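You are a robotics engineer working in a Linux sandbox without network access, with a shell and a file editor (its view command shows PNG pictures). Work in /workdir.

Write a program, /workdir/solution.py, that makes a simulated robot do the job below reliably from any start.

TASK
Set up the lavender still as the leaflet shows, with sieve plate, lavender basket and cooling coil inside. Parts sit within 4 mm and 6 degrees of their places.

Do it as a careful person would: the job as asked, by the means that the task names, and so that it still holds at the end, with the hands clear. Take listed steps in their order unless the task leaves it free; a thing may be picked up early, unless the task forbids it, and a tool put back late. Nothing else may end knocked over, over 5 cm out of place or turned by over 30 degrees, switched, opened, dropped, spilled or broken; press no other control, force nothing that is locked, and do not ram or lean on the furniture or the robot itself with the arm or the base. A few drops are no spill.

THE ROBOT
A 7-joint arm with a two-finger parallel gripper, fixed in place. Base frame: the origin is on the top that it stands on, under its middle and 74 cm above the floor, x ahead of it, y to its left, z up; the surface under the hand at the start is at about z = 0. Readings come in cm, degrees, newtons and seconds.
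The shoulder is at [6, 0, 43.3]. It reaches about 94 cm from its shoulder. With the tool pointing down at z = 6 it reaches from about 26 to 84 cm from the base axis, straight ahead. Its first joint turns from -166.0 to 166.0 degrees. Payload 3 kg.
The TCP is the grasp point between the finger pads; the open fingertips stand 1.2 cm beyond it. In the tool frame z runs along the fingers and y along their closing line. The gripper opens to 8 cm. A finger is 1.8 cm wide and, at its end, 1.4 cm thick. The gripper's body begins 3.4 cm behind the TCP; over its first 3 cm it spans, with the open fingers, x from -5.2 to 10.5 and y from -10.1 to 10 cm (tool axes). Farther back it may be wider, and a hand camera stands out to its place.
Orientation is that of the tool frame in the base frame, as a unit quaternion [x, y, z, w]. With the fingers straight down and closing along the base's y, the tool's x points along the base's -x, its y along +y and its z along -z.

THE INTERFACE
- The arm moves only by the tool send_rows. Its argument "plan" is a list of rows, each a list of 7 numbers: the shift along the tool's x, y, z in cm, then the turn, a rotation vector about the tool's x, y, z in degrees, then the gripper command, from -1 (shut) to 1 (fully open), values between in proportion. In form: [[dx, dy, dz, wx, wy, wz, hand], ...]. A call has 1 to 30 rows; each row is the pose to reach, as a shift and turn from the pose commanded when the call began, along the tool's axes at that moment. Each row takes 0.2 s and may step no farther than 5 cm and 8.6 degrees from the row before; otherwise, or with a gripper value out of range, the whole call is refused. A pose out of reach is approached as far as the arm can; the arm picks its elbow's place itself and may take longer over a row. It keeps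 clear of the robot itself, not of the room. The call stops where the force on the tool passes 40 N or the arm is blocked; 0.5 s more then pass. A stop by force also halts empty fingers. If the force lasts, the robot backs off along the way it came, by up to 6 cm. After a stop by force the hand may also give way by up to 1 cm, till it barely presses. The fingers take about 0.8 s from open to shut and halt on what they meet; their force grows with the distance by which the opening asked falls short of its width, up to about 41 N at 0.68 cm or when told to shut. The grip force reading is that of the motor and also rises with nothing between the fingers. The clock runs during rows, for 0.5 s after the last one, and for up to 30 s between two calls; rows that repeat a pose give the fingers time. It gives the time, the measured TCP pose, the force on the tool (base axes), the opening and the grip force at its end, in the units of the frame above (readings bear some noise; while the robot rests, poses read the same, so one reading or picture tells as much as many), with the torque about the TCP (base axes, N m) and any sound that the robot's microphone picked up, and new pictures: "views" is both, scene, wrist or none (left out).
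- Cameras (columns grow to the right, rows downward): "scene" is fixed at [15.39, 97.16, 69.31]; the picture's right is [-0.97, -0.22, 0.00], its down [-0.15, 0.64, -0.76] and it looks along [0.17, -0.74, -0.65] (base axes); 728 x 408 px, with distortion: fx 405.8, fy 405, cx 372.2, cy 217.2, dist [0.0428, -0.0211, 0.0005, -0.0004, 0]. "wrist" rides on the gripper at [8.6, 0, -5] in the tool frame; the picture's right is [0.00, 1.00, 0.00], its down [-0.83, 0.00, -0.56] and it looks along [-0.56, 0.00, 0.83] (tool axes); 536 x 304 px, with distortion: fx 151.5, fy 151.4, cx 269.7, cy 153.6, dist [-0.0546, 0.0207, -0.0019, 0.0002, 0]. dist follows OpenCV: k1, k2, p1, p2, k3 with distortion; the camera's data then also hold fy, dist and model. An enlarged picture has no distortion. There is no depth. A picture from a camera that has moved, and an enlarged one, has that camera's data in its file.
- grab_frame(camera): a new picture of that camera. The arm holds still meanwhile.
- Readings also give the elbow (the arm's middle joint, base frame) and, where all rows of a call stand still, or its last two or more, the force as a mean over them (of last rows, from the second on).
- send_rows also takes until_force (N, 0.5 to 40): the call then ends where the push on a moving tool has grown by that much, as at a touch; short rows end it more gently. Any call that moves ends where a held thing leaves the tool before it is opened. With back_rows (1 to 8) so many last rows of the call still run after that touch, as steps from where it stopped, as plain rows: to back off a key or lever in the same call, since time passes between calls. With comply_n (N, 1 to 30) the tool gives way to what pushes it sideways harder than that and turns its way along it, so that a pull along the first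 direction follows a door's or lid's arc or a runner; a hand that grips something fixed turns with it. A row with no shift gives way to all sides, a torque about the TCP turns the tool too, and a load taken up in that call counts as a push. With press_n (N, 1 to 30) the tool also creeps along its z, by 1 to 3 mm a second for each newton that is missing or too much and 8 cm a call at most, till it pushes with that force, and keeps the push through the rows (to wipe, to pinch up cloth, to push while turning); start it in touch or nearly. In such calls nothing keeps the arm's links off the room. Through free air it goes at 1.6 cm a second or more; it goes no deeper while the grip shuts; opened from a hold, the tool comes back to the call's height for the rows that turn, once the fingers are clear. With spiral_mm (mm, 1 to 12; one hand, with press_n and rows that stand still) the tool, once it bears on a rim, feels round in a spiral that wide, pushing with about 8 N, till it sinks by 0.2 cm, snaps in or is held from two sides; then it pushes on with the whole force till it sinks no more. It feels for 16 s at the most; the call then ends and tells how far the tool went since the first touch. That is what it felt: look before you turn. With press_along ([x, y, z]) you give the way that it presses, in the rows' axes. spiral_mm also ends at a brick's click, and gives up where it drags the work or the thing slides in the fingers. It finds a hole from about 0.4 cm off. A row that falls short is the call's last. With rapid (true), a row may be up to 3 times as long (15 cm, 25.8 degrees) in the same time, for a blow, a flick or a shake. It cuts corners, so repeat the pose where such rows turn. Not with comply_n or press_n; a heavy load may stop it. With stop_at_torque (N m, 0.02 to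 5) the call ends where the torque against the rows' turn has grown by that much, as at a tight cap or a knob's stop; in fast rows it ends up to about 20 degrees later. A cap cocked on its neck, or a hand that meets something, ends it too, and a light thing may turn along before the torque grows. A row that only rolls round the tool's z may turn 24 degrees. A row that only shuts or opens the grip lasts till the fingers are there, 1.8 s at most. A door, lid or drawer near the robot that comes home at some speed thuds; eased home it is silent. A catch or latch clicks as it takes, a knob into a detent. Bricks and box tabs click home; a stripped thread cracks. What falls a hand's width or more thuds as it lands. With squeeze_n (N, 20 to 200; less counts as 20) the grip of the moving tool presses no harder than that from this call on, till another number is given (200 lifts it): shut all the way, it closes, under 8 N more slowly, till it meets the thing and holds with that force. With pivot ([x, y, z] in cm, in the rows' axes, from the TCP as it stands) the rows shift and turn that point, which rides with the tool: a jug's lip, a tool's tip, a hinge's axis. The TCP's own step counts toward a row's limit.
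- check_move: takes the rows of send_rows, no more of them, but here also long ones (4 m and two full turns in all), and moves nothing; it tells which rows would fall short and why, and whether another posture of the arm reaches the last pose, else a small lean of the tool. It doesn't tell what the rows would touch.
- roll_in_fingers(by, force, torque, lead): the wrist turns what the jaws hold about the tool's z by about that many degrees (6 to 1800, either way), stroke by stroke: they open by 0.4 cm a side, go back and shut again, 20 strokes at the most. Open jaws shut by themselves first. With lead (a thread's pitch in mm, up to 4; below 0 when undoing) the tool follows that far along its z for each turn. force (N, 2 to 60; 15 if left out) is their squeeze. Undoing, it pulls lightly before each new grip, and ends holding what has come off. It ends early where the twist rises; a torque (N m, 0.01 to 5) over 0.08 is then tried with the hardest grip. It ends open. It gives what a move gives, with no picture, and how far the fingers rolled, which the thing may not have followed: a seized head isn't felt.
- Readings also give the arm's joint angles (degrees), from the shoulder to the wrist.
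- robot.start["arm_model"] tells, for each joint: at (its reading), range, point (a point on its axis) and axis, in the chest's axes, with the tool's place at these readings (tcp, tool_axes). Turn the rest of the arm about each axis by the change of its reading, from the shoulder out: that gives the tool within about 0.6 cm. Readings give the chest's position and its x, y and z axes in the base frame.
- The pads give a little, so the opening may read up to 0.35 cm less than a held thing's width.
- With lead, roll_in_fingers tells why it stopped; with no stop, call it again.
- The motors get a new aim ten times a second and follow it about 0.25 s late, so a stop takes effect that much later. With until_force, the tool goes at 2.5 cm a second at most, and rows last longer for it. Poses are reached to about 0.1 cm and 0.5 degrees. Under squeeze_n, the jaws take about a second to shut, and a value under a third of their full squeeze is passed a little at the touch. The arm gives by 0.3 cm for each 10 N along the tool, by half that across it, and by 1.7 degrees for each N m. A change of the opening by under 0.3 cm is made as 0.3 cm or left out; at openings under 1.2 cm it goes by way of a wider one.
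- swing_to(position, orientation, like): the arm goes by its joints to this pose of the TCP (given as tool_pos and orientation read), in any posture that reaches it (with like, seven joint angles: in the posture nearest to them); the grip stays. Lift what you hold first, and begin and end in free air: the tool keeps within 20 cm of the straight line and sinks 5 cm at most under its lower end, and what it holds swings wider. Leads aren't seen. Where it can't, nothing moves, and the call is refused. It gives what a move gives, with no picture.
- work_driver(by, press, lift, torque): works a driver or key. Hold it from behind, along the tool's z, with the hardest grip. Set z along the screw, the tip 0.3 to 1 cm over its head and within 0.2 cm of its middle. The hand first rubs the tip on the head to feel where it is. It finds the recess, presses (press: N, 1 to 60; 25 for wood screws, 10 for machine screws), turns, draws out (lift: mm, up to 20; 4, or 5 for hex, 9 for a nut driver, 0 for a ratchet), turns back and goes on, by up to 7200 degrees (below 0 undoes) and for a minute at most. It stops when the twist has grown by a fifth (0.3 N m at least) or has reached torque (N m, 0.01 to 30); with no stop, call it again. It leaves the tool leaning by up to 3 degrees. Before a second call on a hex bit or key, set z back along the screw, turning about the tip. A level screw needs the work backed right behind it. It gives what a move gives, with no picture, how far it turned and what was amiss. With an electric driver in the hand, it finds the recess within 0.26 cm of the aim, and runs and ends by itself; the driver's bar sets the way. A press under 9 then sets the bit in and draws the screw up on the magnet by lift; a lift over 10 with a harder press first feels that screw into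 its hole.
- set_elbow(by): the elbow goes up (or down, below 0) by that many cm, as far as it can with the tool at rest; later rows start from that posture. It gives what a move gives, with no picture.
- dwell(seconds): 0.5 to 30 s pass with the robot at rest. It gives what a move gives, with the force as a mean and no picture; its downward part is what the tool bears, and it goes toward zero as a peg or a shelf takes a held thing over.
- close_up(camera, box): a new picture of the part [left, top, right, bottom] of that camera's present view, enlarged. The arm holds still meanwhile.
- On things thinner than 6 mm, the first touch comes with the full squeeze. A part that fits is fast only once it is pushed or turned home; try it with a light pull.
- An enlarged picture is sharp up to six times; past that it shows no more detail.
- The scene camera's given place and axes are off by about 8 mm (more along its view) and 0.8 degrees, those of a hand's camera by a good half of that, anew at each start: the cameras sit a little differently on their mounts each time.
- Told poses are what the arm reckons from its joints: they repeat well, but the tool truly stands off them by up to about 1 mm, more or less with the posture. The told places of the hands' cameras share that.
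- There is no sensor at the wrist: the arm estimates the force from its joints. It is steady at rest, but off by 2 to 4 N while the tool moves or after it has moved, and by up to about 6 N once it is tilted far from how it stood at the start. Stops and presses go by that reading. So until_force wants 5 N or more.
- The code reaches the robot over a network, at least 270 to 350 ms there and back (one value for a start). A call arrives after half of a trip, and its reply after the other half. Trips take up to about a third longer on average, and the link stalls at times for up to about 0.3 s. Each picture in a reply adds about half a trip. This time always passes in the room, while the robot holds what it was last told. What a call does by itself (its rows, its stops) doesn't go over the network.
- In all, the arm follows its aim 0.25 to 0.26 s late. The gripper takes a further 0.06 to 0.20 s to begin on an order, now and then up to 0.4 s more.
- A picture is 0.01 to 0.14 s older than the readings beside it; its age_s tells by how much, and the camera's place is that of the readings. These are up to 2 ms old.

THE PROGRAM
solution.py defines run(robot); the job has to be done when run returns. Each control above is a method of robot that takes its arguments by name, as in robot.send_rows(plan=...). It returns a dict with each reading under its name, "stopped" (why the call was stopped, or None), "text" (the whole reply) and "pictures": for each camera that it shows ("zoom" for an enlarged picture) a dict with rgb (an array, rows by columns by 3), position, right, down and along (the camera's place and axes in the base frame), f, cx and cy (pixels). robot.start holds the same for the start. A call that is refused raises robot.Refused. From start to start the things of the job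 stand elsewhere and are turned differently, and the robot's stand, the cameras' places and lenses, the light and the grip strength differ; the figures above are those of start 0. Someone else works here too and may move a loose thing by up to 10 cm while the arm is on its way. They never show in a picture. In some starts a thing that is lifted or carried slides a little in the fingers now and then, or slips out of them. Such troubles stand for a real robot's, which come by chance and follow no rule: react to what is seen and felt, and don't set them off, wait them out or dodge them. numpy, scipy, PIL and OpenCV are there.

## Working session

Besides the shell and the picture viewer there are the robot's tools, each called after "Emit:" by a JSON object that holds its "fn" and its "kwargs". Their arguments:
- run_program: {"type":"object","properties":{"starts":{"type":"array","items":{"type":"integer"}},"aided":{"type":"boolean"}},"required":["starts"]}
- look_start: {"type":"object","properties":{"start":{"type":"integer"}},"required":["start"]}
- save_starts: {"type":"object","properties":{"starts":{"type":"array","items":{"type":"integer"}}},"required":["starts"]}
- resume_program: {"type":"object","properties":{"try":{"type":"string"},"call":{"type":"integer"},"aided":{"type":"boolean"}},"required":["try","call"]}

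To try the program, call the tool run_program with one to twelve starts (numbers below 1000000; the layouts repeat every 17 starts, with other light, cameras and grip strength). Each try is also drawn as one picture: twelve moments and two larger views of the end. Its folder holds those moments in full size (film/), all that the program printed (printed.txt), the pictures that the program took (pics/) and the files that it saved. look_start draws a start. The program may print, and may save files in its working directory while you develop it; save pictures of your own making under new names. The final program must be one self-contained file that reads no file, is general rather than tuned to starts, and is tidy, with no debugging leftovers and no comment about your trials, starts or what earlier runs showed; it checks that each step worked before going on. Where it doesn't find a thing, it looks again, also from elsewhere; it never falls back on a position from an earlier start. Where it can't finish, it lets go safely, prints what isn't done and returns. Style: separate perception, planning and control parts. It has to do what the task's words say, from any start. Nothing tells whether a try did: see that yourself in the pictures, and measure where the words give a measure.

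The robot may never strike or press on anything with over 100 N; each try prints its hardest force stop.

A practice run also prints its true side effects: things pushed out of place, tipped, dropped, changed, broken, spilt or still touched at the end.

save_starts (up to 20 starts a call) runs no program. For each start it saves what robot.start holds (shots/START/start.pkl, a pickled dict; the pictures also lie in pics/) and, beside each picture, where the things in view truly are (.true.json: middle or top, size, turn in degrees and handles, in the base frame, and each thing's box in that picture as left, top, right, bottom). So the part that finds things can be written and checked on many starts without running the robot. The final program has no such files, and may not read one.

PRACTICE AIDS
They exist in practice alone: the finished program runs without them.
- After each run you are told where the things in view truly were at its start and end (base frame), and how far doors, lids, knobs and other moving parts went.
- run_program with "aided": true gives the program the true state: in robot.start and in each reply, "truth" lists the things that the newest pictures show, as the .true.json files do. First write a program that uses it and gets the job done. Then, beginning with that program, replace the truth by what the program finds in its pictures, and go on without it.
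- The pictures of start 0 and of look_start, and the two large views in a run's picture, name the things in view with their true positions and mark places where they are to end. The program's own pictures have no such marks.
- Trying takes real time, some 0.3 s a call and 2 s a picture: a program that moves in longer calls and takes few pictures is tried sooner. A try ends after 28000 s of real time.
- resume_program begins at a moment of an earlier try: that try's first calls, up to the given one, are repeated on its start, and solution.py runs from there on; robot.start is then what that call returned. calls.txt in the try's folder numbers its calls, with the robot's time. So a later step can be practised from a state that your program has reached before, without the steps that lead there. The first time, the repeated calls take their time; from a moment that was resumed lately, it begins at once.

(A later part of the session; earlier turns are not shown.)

```bash
cd /workdir && wc -l src/*.py && grep -n "WALL" -r src
```

```text
   101 src/a_math.py
   107 src/b_kin.py
   210 src/c_shapes.py
   245 src/d_things.py
   225 src/e_fit.py
   393 src/f_find.py
   247 src/g_scene.py
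   470 src/h_plan.py
   152 src/i_arm.py
   125 src/j_scout.py
   328 src/k_job.py
  2603 total
src/g_scene.py:70:        return [thing for thing in self.things(part) if not thing.seated and thing.kind not in (LEAFLET, WALL)
src/g_scene.py:190:        spots = [thing.middle for thing in self.things() if thing.kind not in (WALL, PLANT, PHIAL)] + [np.zeros(3)]
src/g_scene.py:210:                    self.others += [Thing(LEAFLET, find.pose), Thing(WALL, find.pose)]
src/f_find.py:125:        self.screens = [(PLINTH, np.eye(4))] + [(t.kind.body, t.pose) for t in known if t.kind is not WALL]
src/f_find.py:190:            if thing.kind is WALL:
src/f_find.py:191:                if apply(inverse(thing.pose), middle_of(find))[1] > WALL.body.middle[1] + 2:
src/j_scout.py:59:            if thing.kind is not WALL:
src/d_things.py:228:WALL = Kind("wall", Body(Box(TABLE, (-30, 110), (9.5, 9.6), (0, 70))), 360)
```

```bash
cd /workdir && cat src/h_plan.py
```

```text
# ======================================================================
# Planning: free space, grasps, ways in and out, and paths
# ======================================================================

TRAVEL_MARGIN, ARM_MARGIN = 2.0, 1.0
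JOINT_MARGIN = 4.5
LEAST_ROOM = 0.12
# How much wider than the part the fingers may open, and the cost of each gap.
PICK_GAPS, RELEASE_GAPS = {2.0: 0.0, 1.0: 0.5, 0.65: 6.0}, {1.2: 0.0, 0.7: 0.6, 0.45: 2.2}
FULL_RESERVE = 1.8  # how far a part in a deep grip can slide down before it leaves the pads
PUSH_GAP, LENS_ROOM = 0.7, 3.0
COSTLIEST, LYING_COST = 35.0, 12.0  # a part that is put down on its side has yet to be stood up
LOOKOUT_HEIGHT = 13.5  # the empty hand comes in above every loose part

Grasp = namedtuple("Grasp", "cost tool width")  # the tool's pose in the part's frame
Goal = namedtuple("Goal", "pose depth cost", defaults=[0.0])  # where a part may be set, and how deep it goes in there
# The tool's offsets at which it is past a seat's mouth, in free air with the part, and in free air without it.
Route = namedtuple("Route", "mouth loaded empty")
# The part's pose and its depth in the seat there; the way in and out, and the posture in which that way begins.
Visit = namedtuple("Visit", "cost pose depth route joints opening")
Plan = namedtuple("Plan", "cost grasp pick place")
# The hand where a push begins; its way; the offset and posture that it comes from; the part's pose after it.
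Push = namedtuple("Push", "tool opening way above joints outcome")


PALM_FIELD, FINGER_FIELD = Field(PALM, 0.2), Field(Body(*fingers_at(0.0).shapes[:3]), 0.08)
HAND_CORNERS = np.concatenate([fingers_at(FULL_OPENING).corners, PALM.corners])


def hand_distance(tool, opening, columns):
    """How far the hand is from the nearest of the points, which are the columns of an array."""
    back = inverse(tool).astype(np.float32)
    own = back[:3, :3] @ columns + back[:3, 3:]
    palm = PALM_FIELD.nearest(own)
    own[1] = np.abs(own[1]) - opening / 2
    return min(palm, FINGER_FIELD.nearest(own))


def columns_of(points):
    return np.ascontiguousarray(points.T, np.float32)


class Space:
    """The things on the table as clouds of points, with the room that the robot has among them."""

    PLINTH_POINTS = PLINTH.surface(1.2)
    PLINTH_COLUMNS = columns_of(PLINTH_POINTS[PLINTH_POINTS[:, 2] < 60])
    # Balls that cover the arm: the joint whose frame holds the ball, its place in that frame, its radius.
    BALLS = ((2, (4, 0, -12), 7.0), (3, (0, 0, 0), 8.5), (3, (-8, 0, 9), 7.0), (3, (-8, 0, 18), 7.0),
             (4, (0, 3, -15), 7.0), (4, (0, 7, -8), 6.0), (5, (0, 8, 0), 6.5), (5, (0, -1, 0), 7.0),
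             (6, (0, 0, -4.5), 5.5), (6, (0, 0, 1), 5.5))

    def __init__(self, kinematics, things):
        self.kinematics, self.things = kinematics, things
        clouds = [apply(thing.pose, thing.kind.points) for thing in things]
        self.clouds = [columns_of(cloud) for cloud in clouds]
        self.lows = np.array([cloud.min(axis=0) for cloud in clouds]).reshape(-1, 3)
        self.highs = np.array([cloud.max(axis=0) for cloud in clouds]).reshape(-1, 3)
        self.tree = cKDTree(np.concatenate(clouds + [self.PLINTH_POINTS]))

    def hand_room(self, tool, opening, limit=TRAVEL_MARGIN):
        """The room round the hand; the fingertips may come close to the table, and the robot shuns its plinth."""
        corners = apply(tool, HAND_CORNERS)
        low, high = corners.min(axis=0) - limit, corners.max(axis=0) + limit
        if low[2] + limit < 0.08:
            return 0.0
        room = min(limit, np.min(corners[:, 2] + np.where(HAND_CORNERS[:, 2] > -1, 0.9, -0.3)))
        for k in np.flatnonzero(np.all((self.lows < high) & (self.highs > low), axis=1)):
            room = min(room, hand_distance(tool, opening, self.clouds[k]))
            if room < 0:
                return room
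        if low[0] < 16 and low[1] < 23 and high[1] > -14:
            room = min(room, hand_distance(tool, FULL_OPENING, self.PLINTH_COLUMNS) - 0.6)
        return room

    def load_room(self, tool, load, limit=TRAVEL_MARGIN):
        """The room round the points of a held part, which are given in the tool's frame."""
        points = apply(tool, load)
        return min(limit, points[:, 2].min(), self.tree.query(points, distance_upper_bound=limit)[0].min())

    def clearance(self, points):
        """The room round some points, negative if they reach into a thing."""
        low, high = points.min(axis=0) - TRAVEL_MARGIN, points.max(axis=0) + TRAVEL_MARGIN
        near = [self.things[k] for k in np.flatnonzero(np.all((self.lows < high) & (self.highs > low), axis=1))]
        return min(TRAVEL_MARGIN, PLINTH.distance(points).min(),
                   *(thing.kind.bulk.distance(apply(inverse(thing.pose), points)).min() for thing in near))

    def arm_room(self, joints, limit=TRAVEL_MARGIN):
        frames = self.kinematics.frames(joints)
        centres = np.stack([frames[..., k, :3, :3] @ at + frames[..., k, :3, 3] for k, at, _ in self.BALLS], axis=-2)
        reach = np.minimum(self.tree.query(centres, distance_upper_bound=10 + limit)[0], centres[..., 2])
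        return np.minimum((reach - [radius for _, _, radius in self.BALLS]).min(axis=-1), limit)

    def room(self, tool, opening, load, limit=TRAVEL_MARGIN):
        room = self.hand_room(tool, opening, limit)
        return room if load is None or room <= 0 else self.load_room(tool, load, room)


def wedges(kind, hold, tool):
    """Whether the closing fingers would meet a wider piece of the part beyond the stretch that they are to hold."""
    faces = apply(tool, pad_faces(hold.width + 0.08))
    along = apply(inverse(hold.at), faces)[:, 2]
    return np.any((kind.bulk.distance(faces) < 0) & ((along < hold.low) | (along > hold.high)))


@functools.lru_cache(maxsize=None)
def grasps_of(kind, fallen=False):
    """The ways to hold a part, the handiest first. A thin piece of a fallen part may be taken with the fingertips."""
    found, own = [], columns_of(kind.points)
    tilts = [0] + [sign * t for t in (8, 15, 22, 30, 40, 50, 60, 75, 90, 110, 130, 150) for sign in (-1, 1)] + [180]
    for hold, tilt, back in itertools.product(kind.holds, tilts, (0.0, 0.4, 0.75, 0.95) if fallen else (0.0,)):
        cosine, sine = np.abs(level(tilt)[:2]) + 1e-9
        beyond = (PAD_AHEAD - back) * sine + PAD_ASIDE * cosine  # how far the pads reach past the middle of the piece
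        if hold.blind[0] < tilt < hold.blind[1] or back and (back * hold.width > 1.5 or sine < 0.45 or beyond < 0.55):
            continue
        ahead, behind = (min(reach / cosine, PAD_ASIDE / sine) for reach in (PAD_AHEAD - back, PAD_BEHIND + back))
        length = hold.high - hold.low
        for reserve in (0.55, 0.72, *np.arange(0.95, 2.0, 0.25), *np.arange(2.4, length + 0.5, 0.8)):
            overlap = min(reserve, length) - max(reserve - ahead - behind, 0)
            height = hold.high - reserve + ahead if abs(tilt) <= 90 else hold.low + reserve - ahead
            tool = hold.at @ tool_down((0, 0, height), 0, tilt) @ shift(z=-back)
            if (overlap > min(0.5, 0.9 * length) and hand_distance(tool, hold.width + 0.6, own) > 0.1
                    and not wedges(kind, hold, tool) and kind.bulk.distance(apply(tool, [LENS]))[0] > LENS_ROOM):
                above = np.clip((tool[2, 3] - kind.weight[2]) / 2, -1, 1)
                cost = (hold.cost + min(abs(tilt), 90) / 30 + 0.5 * (1 - above) + 2 * max(min(length, 1.5) - overlap, 0)
                        + 6 * max(FULL_RESERVE - reserve, 0) ** 2 + 6 * back ** 2)
                found.append(Grasp(cost, tool, hold.width))
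    return sorted(found, key=lambda grasp: grasp.cost)


def load_of(kind, grasp):
    """Points on the part, in the tool's frame."""
    return apply(inverse(grasp.tool), kind.bulk.surface(1.0))


class Planner:
    """Plans for one part among the other things, from the posture that the arm has now."""

    def __init__(self, kinematics, things, table, joints, failed=()):
        self.kinematics, self.table, self.joints, self.failed = kinematics, table, np.asarray(joints), failed
        self.space = Space(kinematics, things)

    def distance(self, joints):
        """A cost for the way from the present posture."""
        return np.abs((joints - self.joints) / (400, 300, 300, 300, 300, 300, 300)).sum(axis=-1)

    def effort(self, joints):
        return self.kinematics.strain(joints) + self.distance(joints)

    def transfer(self, kind, pose, depth, goals):
        """The best grasp with which the part can be taken from `depth` deep in a seat and set at one of the goals."""
        best, bound, patience = None, COSTLIEST + max([0] + [goal.cost for goal in goals]), np.inf
        for grasp in grasps_of(kind, lean_of(pose) > 20):
            patience -= 1
            if grasp.cost + 1.0 >= bound or patience < 0:
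                break
            pick = self.visit(kind, pose, depth, grasp, min(bound - grasp.cost, COSTLIEST), picking=True)
            place = pick and self.placing(kind, goals, grasp, bound - grasp.cost - pick.cost)
            if place:
                best = Plan(grasp.cost + pick.cost + place.cost, grasp, pick, place)
                bound, patience = best.cost - 0.4, 4 * (pick.cost + place.cost) ** 1.5
        return best

    def placing(self, kind, goals, grasp, bound=np.inf):
        """The best way to set the held part at the first of the goals that it can be taken to."""
        for goal in goals:
            allowed = min(bound - goal.cost, COSTLIEST)
            visit = allowed > 0 and self.visit(kind, goal.pose, goal.depth, grasp, allowed, picking=False)
            if visit:
                return visit._replace(cost=visit.cost + goal.cost)
        return None

    def regrasp_pays(self, kind, plan, goals):
        """Whether a far better grasp than the plan's would do at the goals, if the part stood free on the table."""
        return any(self.placing(kind, goals, grasp, plan.place.cost + 4) for grasp in grasps_of(kind)
                   if grasp.cost < plan.grasp.cost - 5 and apply(grasp.tool, HAND_CORNERS)[:, 2].min() > 0.1)

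    def visit(self, kind, pose, depth, grasp, bound, picking):
        """The best way for the hand to take the part from a pose or to leave it there, if it costs under `bound`."""
        poses = kind.spins(pose)
        tools = np.array(poses) @ grasp.tool
        efforts = np.maximum(*(self.kinematics.least_costs(shift(z=rise) @ tools, self.effort)
                               for rise in (0, depth + 2)))
        gaps = PICK_GAPS if picking else RELEASE_GAPS
        openings = [(cost, min(grasp.width + extra, FULL_OPENING)) for extra, cost in gaps.items()]
        queue = [(effort, k, None, None) for k, effort in enumerate(efforts) if tools[k, 2, 2] < 0.3
                 and not any(close(tools[k], other, 1, 12) for other in self.failed)]
        heapq.heapify(queue)
        best, tries = None, 0
        while queue and queue[0][0] < bound - 0.2 and tries < (3 if best else 9):
            _, k, cost, opening = heapq.heappop(queue)
            if cost is None:
                cost, opening = min((cost + self.crowding(self.space.hand_room(tools[k], opening, 1.2)), opening)
                                    for cost, opening in openings)
                heapq.heappush(queue, (efforts[k] + cost, k, cost, opening))
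                continue
            tries += 1
            for extra, route in self.routes(kind, poses[k], grasp, depth, opening, LOOKOUT_HEIGHT * picking):
                effort, joints = self.postures_along(tools[k], route, picking)
                if cost + extra + effort < bound:
                    bound = cost + extra + effort
                    best = Visit(bound, poses[k], depth, route, joints, opening)
                if effort < efforts[k] + 0.7:
                    break
        return best

    @staticmethod
    def crowding(room):
        return 3.0 * (1.2 - room) ** 2 if room >= LEAST_ROOM else np.inf

    def routes(self, kind, pose, grasp, depth, opening, height):
        """Ways out to free air, with their costs: up out of the seat or aside, then on upward or at a slant.

        The empty hand goes up to `height`, and a part that might swing down in the fingers gets room to hang."""
        tool, load = pose @ grasp.tool, load_of(kind, grasp)
        own, free = columns_of(apply(pose, kind.points)), TRAVEL_MARGIN + 0.2
        lever = abs(np.cross(apply(pose, kind.weight) - tool[:3, 3], UP) @ tool[:3, 1])
        hanging = np.linalg.norm(load, axis=1).max() + free if lever > 1.5 else 0.0
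        outward = heading(tool[:3, 3] - self.kinematics.shoulder)
        aside = 3.5 * level(heading(np.cross(tool[:3, 1], UP)))
        least = min(0.7, self.space.clearance(apply(moved(tool, UP * (depth + 0.8)), load)) - 0.2)
        mouths = [(0.0, UP * (depth + 2.5))] + [(2.0, UP + side * aside) for side in (1, -1) if not depth]
        ways = [(0.0, UP), (0.5, unit(0.3 * UP - tool[:3, 2]))]
        ways += [(0.3 * slant + 0.15 + abs(off) / 200, unit(UP + slant * level(outward + off)))
                 for off in (0, -25, 25, -50, 50) for slant in (0.5, 1.0, 1.7)]
        for (first, mouth), (then, way) in itertools.product(mouths, sorted(ways, key=lambda way: way[0])):
            to_mouth = np.linspace(0 * mouth, mouth, int(np.linalg.norm(mouth)) + 2)[1:]
            tightest, loaded = 1.2, None
            for offset in [*to_mouth, *np.outer(range(1, 20), way) + mouth]:
                there = moved(tool, offset)
                room, beside = self.space.hand_room(there, opening, free + 0.1), hand_distance(there, opening, own)
                tightest = min(tightest, room)
                if room < LEAST_ROOM or beside < 0.05:
                    break
                if offset[2] < depth + 0.8:
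                    continue
                carried = self.space.load_room(there, load, free + 0.1)
                if carried < 0.7 and self.space.clearance(apply(there, load)) < least:
                    break
                if loaded is None and offset[2] >= mouth[2] and min(room, carried) > free and there[2, 3] > hanging:
                    loaded = offset
                if loaded is not None and min(room, beside) > free and offset[2] > max(5.0, height - tool[2, 3]):
                    yield first + then + self.crowding(tightest) / 3, Route(mouth, loaded, offset)
                    break

    def postures_along(self, spot, route, picking):
        """The cost of the arm's postures along a route from a tool pose, and the posture in which to come in."""
        kinematics, outside = self.kinematics, moved(spot, route.empty if picking else route.loaded)
        inner, outer, last = (kinematics.postures(tool) for tool in (spot, outside, moved(spot, route.empty)))
        if not (len(inner) and len(last) and np.any(kinematics.margin(outer) > JOINT_MARGIN)):
            return np.inf, None
        within, apart = self.exposure(inner), np.abs(inner[:, None] - outer)
        hard = np.min(within[:, None] + np.maximum(apart.max(axis=2) - 30, 0) / 10, axis=0)
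        hard[np.isinf(within[np.linalg.norm(apart, axis=2).argmin(axis=0)])] = np.inf

        def cost(joints):
            nearest = np.argmin(np.abs(joints[:, None, 3:] - outer[:, 3:]).max(axis=2)
                                + 0.1 * np.abs(joints[:, None, 2] - outer[:, 2]), axis=1)
            own = kinematics.strain(joints)
            return np.maximum(own, hard[nearest]) + 0.2 * own + self.distance(joints) + self.ban(joints)

        joints = kinematics.best(outside, cost)
        return cost(joints[None])[0], joints

    def ban(self, joints):
        """An infinite cost for the postures that the arm cannot swing to."""
        free = (self.kinematics.margin(joints) > JOINT_MARGIN) & (self.space.arm_room(joints) >= TRAVEL_MARGIN)
        return np.where(free, 0, np.inf)

    def overhang(self, spots):
        """How far each spot lies outside of what is known to be table."""
        return np.maximum(np.max(spots[:, :2] @ self.table[:, :2].T + self.table[:, 2], axis=1), 0)

    def roominess(self, spots):
        """For each spot of the table, how well the hand could work there."""
        beside = [np.minimum(self.space.tree.query(spots * (1, 1, 0) + UP * z)[0], most)
                  for z, most in ((1, 9), (8, 14), (17, 14))]
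        awkward = np.maximum(np.abs(np.hypot(spots[:, 0], spots[:, 1]) - 50) - 13, 0) / 3
        return np.mean(beside, axis=0) - awkward - 2 * self.overhang(spots)

    def parking(self, kind, holes, found, rounds):
        """Goals for setting a part down, in order to take it anew: the holes, then the roomiest spots of the table.

        The more upright, the better; the more `rounds` it has been parked, the worse to leave it tilted as `found`."""
        spots = np.array([level(a) * r for a in range(-100, 101, 3) for r in range(32, 69, 2)])
        spots, avoid = spots[self.overhang(spots) == 0], apply(found, kind.body.middle)
        merit = self.roominess(spots) - np.linalg.norm(spots - avoid, axis=1) / 30
        merit[np.linalg.norm(spots - avoid, axis=1) < 8] = -np.inf
        chosen = []
        for spot in spots[np.argsort(-merit)]:
            if len(chosen) < 2 and all(np.linalg.norm(spot - other) > 10 for other in chosen):
                chosen.append(spot)
        goals = [Goal(hole, HOLE_DEPTH) for hole in holes]
        if not kind.round:
            jutting = kind.points[np.hypot(*kind.points[:, :2].T) > 5]
            poses = [hole @ turn(z=a) for hole in holes for a in range(30, 360, 30)]
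            goals += [Goal(pose, HOLE_DEPTH, 4.0) for pose in poses if self.space.clearance(apply(pose, jutting)) > 0.5]
        for tilt, spot in itertools.product(kind.downs, chosen):
            cost = LYING_COST * ((abs(tilt) - kind.downs[0]) / 90 + rounds * (abs(tilt) > max(lean_of(found) - 20, 0)))
            poses = [moved(turn(z=heading(spot) + 130 * rounds) @ pose, spot) for pose in kind.attitudes(tilt, 60)]
            goals += [Goal(pose, 0.0, cost) for pose in poses if self.space.clearance(apply(pose, kind.points)) > 1.0]
        spins = range(0, 360, 30) if kind.dial else [0]
        return [goal._replace(pose=goal.pose @ turn(z=spin)) for goal in goals for spin in spins]

    def nudge(self, kind, pose):
        """The push with the fingers that leaves the most room for taking a part, or None."""
        points, weight = apply(pose, kind.points), apply(pose, kind.weight)
        flat = (points - weight) * (1, 1, 0)
        spread = np.sum(flat ** 2, axis=1).mean()
        grasps = grasps_of(kind, lean_of(pose) > 20)
        hands = [(spin @ grasp.tool, min(grasp.width + 1, FULL_OPENING)) for grasp in grasps
                 if grasp.cost < grasps[0].cost + 8 for spin in kind.spins(pose)]
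        hands = [hand for hand in hands if hand[0][2, 2] < -0.5 and apply(hand[0], HAND_CORNERS)[:, 2].min() > 0.1]
        hands = hands[::len(hands) // 150 + 1]

        def motion(lever, way):
            share = spread / (spread + lever @ lever)
            spin = math.degrees(np.cross(lever, way)[2] * share / spread)
            return nudged(np.eye(4), (*way * share, 0, 0, spin), weight)

        def merit(lever, way):
            move = motion(lever, way)
            access = max([0.0] + [self.space.hand_room(move @ tool, opening) for tool, opening in hands])
            return 3 * access + self.roominess(apply(move, [weight]))[0] - np.linalg.norm(way) / 10

        def tightest(lever, way):
            return min(self.space.clearance(apply(motion(lever, k / 6 * way), points[::3])) for k in range(1, 7))

        trials = [(np.zeros(3), level(a) * length) for a in range(0, 360, 15) for length in (3, 6, 9, 12)]
        trials += [(level(a + side) * (extent - inset), level(a) * length)
                   for a, side, length, inset in itertools.product(range(0, 360, 15), (90, -90), (2, 3.5), (1.2, 2.8))
                   if (extent := np.max(flat @ level(a + side))) > 4.5]
        least, now = min(0.5, self.space.clearance(points) - 0.15), merit(*np.zeros((2, 3)))
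        rated = [(merit(lever, way), lever, way) for lever, way in trials if tightest(lever, way) > least]
        pushes = (self.pushing(columns_of(points), weight + lever, way, motion(lever, way) @ pose)
                  for rating, lever, way in sorted(rated, key=lambda entry: -entry[0]) if rating > now)
        return next(filter(None, pushes), None)

    def pushing(self, own, aim, way, outcome):
        """How the shut hand, or one finger of the open hand, can push a part's points along a way through `aim`."""
        ahead, tilts, heights = unit(way), (0, -13, 13, -26, 26, -40, 40, -55, -68), (-0.5, 0.0, 0.5, 1.3, 2.1)
        stroke, behind = way + PUSH_GAP * ahead, aim + ahead * (np.min((own.T - aim) @ ahead) - 2.0)
        for side, tilt, height, yaw in itertools.product((0, 1, -1), tilts, heights, range(0, 360, 15)):
            opening = abs(side) * FULL_OPENING
            tool = tool_down(behind + UP * height, heading(way) + yaw, tilt) @ shift(y=side * (opening / 2 + 0.7))
            if hand_distance(tool, opening, own) < 0.2 or self.space.hand_room(moved(tool, ahead), opening) < -1.5:
                continue
            for _ in range(8):
                tool = moved(tool, ahead * min(hand_distance(tool, opening, own), 2.0))
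            palm = PALM_FIELD.nearest(columns_of(apply(inverse(tool), own.T)))
            if hand_distance(tool, opening, own) > 0.1 or palm < 0.5:
                continue
            tool = moved(tool, -PUSH_GAP * ahead)
            if (self.roomy(tool, opening, stroke) and not any(close(tool, other, 1, 12) for other in self.failed)
                    and (above := self.way_down(tool, opening, stroke, own)) is not None):
                joints = self.kinematics.best(moved(tool, above), lambda joints: self.effort(joints) + self.ban(joints))
                if joints is not None and self.ban(joints) == 0:
                    return Push(tool, opening, stroke, above, joints, outcome)
        return None

    def roomy(self, tool, opening, way):
        """Whether the hand has room all along a way."""
        return all(self.space.hand_room(moved(tool, share * way), opening) > 0.3 for share in np.linspace(0, 1, 16))

    def way_down(self, tool, opening, stroke, own):
        """An offset from which the hand can come down past the part's points to push, and leave again; or None."""
        end, back = moved(tool, stroke), -tool[:3, 2]
        for above in (rise * way for rise in (LOOKOUT_HEIGHT, 24) for way in (UP, back, unit(UP + back))):
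            tools = [tool, end, moved(tool, above), moved(end, above)]
            descent = (moved(tool, share * above) for share in np.linspace(0, 0.5, 16))
            if (self.space.hand_room(tools[2], FULL_OPENING) >= TRAVEL_MARGIN
                    and self.space.hand_room(tools[3], FULL_OPENING) > 1
                    and all(hand_distance(there, opening, own) > 0.25 for there in descent)
                    and self.roomy(tool, opening, above) and self.roomy(end, opening, above)
                    and self.kinematics.least_costs(tools, self.exposure).max() < 6):
                return above
        return None

    def exposure(self, joints):
        """The strain of postures, which is infinite where the arm would touch something."""
        tight = self.space.arm_room(np.nan_to_num(joints)) < ARM_MARGIN
        return self.kinematics.strain(joints) + np.where(tight, np.inf, 0)

    def lookout(self, point, distance, yaws):
        """The handiest posture from which the camera sees a point, facing one of these ways; or None."""
        tools = [tool_down((0, 0, 0), yaw, tilt) for yaw in yaws for tilt in (0, -15, 15, -30)]
        tools = [moved(tool, point - apply(tool, LENS + distance * CLEAR_SIGHT)) for tool in tools]
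        efforts = self.kinematics.least_costs(tools, self.effort) + np.tile((0, 0.2, 0.2, 0.5), len(yaws))
        for k in np.argsort(efforts)[:np.sum(efforts < 8)]:
            if self.space.hand_room(tools[k], FULL_OPENING, 2.8) >= 2.8:
                joints = self.kinematics.best(tools[k], lambda joints: self.effort(joints) + self.ban(joints))
                if joints is not None and self.effort(joints) + self.ban(joints) < 9:
                    return joints
        return None


class Router:
    """Finds a way through free air from the arm's posture to another, with the points of a held part if any."""

    SWEEP = np.array([0.6, 0.6, 0.3, 0.5, 0.25, 0.25, 0.12])  # about how far a degree of each joint moves the hand
    STRIDE = np.array([10, 12, 10, 7, 20, 14, 25])
    TIGHTEST_GOAL = 1.0

    def __init__(self, space, joints, goal, opening, load):
        self.space, self.kinematics = space, space.kinematics
        self.joints, self.goal, self.opening, self.load = joints, goal, opening, load
        self.ends, self.arm_room_here = self.kinematics.tool([joints, goal]), space.arm_room(joints)
        self.room_here, room_there = (space.room(tool, opening, load) for tool in self.ends)
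        self.room_there = max(room_there, self.TIGHTEST_GOAL)

    def path(self):
        """Postures through which the arm can swing to the goal, or None."""
        if self.free(self.joints, self.goal):
            return [self.goal]
        free = functools.lru_cache(None)(lambda first, last: self.free(np.array(first), np.array(last)))
        ends = [self.escapes(self.joints), self.escapes(self.goal)]
        for (_, first), (_, last) in sorted(itertools.product(*ends), key=lambda pair: pair[0][0] + pair[1][0]):
            stops = [tuple(posture) for posture in (self.joints, first, last, self.goal)]
            if free(*stops[:2]) and free(*stops[2:]) and free(*stops[1:3]):
                return self.shortened([self.joints, first, last, self.goal])
        return self.detour()

    def escapes(self, joints):
        """The posture itself and others above it, with their costs."""
        tool, found = self.kinematics.tool(joints), [(0.0, joints)]
        outward = level(heading(tool[:3, 3] - self.kinematics.shoulder))
        for rise, out in itertools.product((0, 5, 10, 16, 23, 32, 42), (0, -9, 9, -20, 18)):
            if (rise or out) and tool[2, 3] + rise < 62:
                other = self.kinematics.nearest(moved(tool, rise * UP + out * outward), joints, 40)
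                if other is not None and self.kinematics.margin(other) > JOINT_MARGIN:
                    found.append((rise + abs(out) / 2 + np.abs(other - joints).max() / 20, other))
        return found

    def detour(self, rounds=900):
        """Grow random chains of postures from both ends, favouring high ones, till two of them can be joined."""
        random = np.random.default_rng(0)
        trees = [[self.joints]], [[self.goal]]
        for k in range(rounds):
            own, other = trees[k % 2], trees[1 - k % 2]
            heights = np.minimum(self.kinematics.tool(np.array([chain[-1] for chain in own]))[:, 2, 3], 50)
            chain = own[np.argmax(heights + random.gumbel(size=len(own)) * 6)]
            posture = np.clip(chain[-1] + random.normal(size=7) * self.STRIDE * random.uniform(0.3, 1.3),
                              self.kinematics.low + JOINT_MARGIN, self.kinematics.high - JOINT_MARGIN)
            if self.free(chain[-1], posture):
                own.append(chain + [posture])
                for near in sorted(other, key=lambda end: np.abs(end[-1] - posture) @ self.SWEEP)[:2]:
                    if self.free(posture, near[-1]):
                        return self.shortened((own[-1] + near[::-1])[::-1 if k % 2 else 1])
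        return None

    def shortened(self, stops):
        """The stops after the first, without those that can be skipped."""
        if len(stops) == 1:
            return []
        k = next(k for k in range(len(stops) - 1, 0, -1) if k == 1 or self.free(stops[0], stops[k]))
        return [stops[k]] * bool(np.any(stops[k] != stops[0])) + self.shortened(stops[k:])

    def free(self, first, last):
        """Whether the joints can go straight from one posture to the other; less room will do near a tight end."""
        count = int(np.abs(last - first) @ self.SWEEP / 1.2) + 2
        joints = np.linspace(first, last, count)
        tools = self.kinematics.tool(joints)
        gone, to_go = (np.linalg.norm(tools[:, :3, 3] - end[:3, 3], axis=1) for end in self.ends)
        needed = np.minimum(self.room_here + gone / 8, self.room_there + to_go / 8)
        needed = np.minimum(needed - 0.2, TRAVEL_MARGIN) - 0.01
        arm_needs = np.minimum(ARM_MARGIN, self.arm_room_here - 0.2 + gone / 16)
        order = sorted(range(count), key=lambda k: (k % 8 > 0, k % 2))
        return bool(np.all(tools[:, 2, 2] < 0.4)
                    and all(self.space.room(tools[k], self.opening, self.load) >= needed[k] for k in order)
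                    and np.all(self.space.arm_room(joints) >= arm_needs))
```

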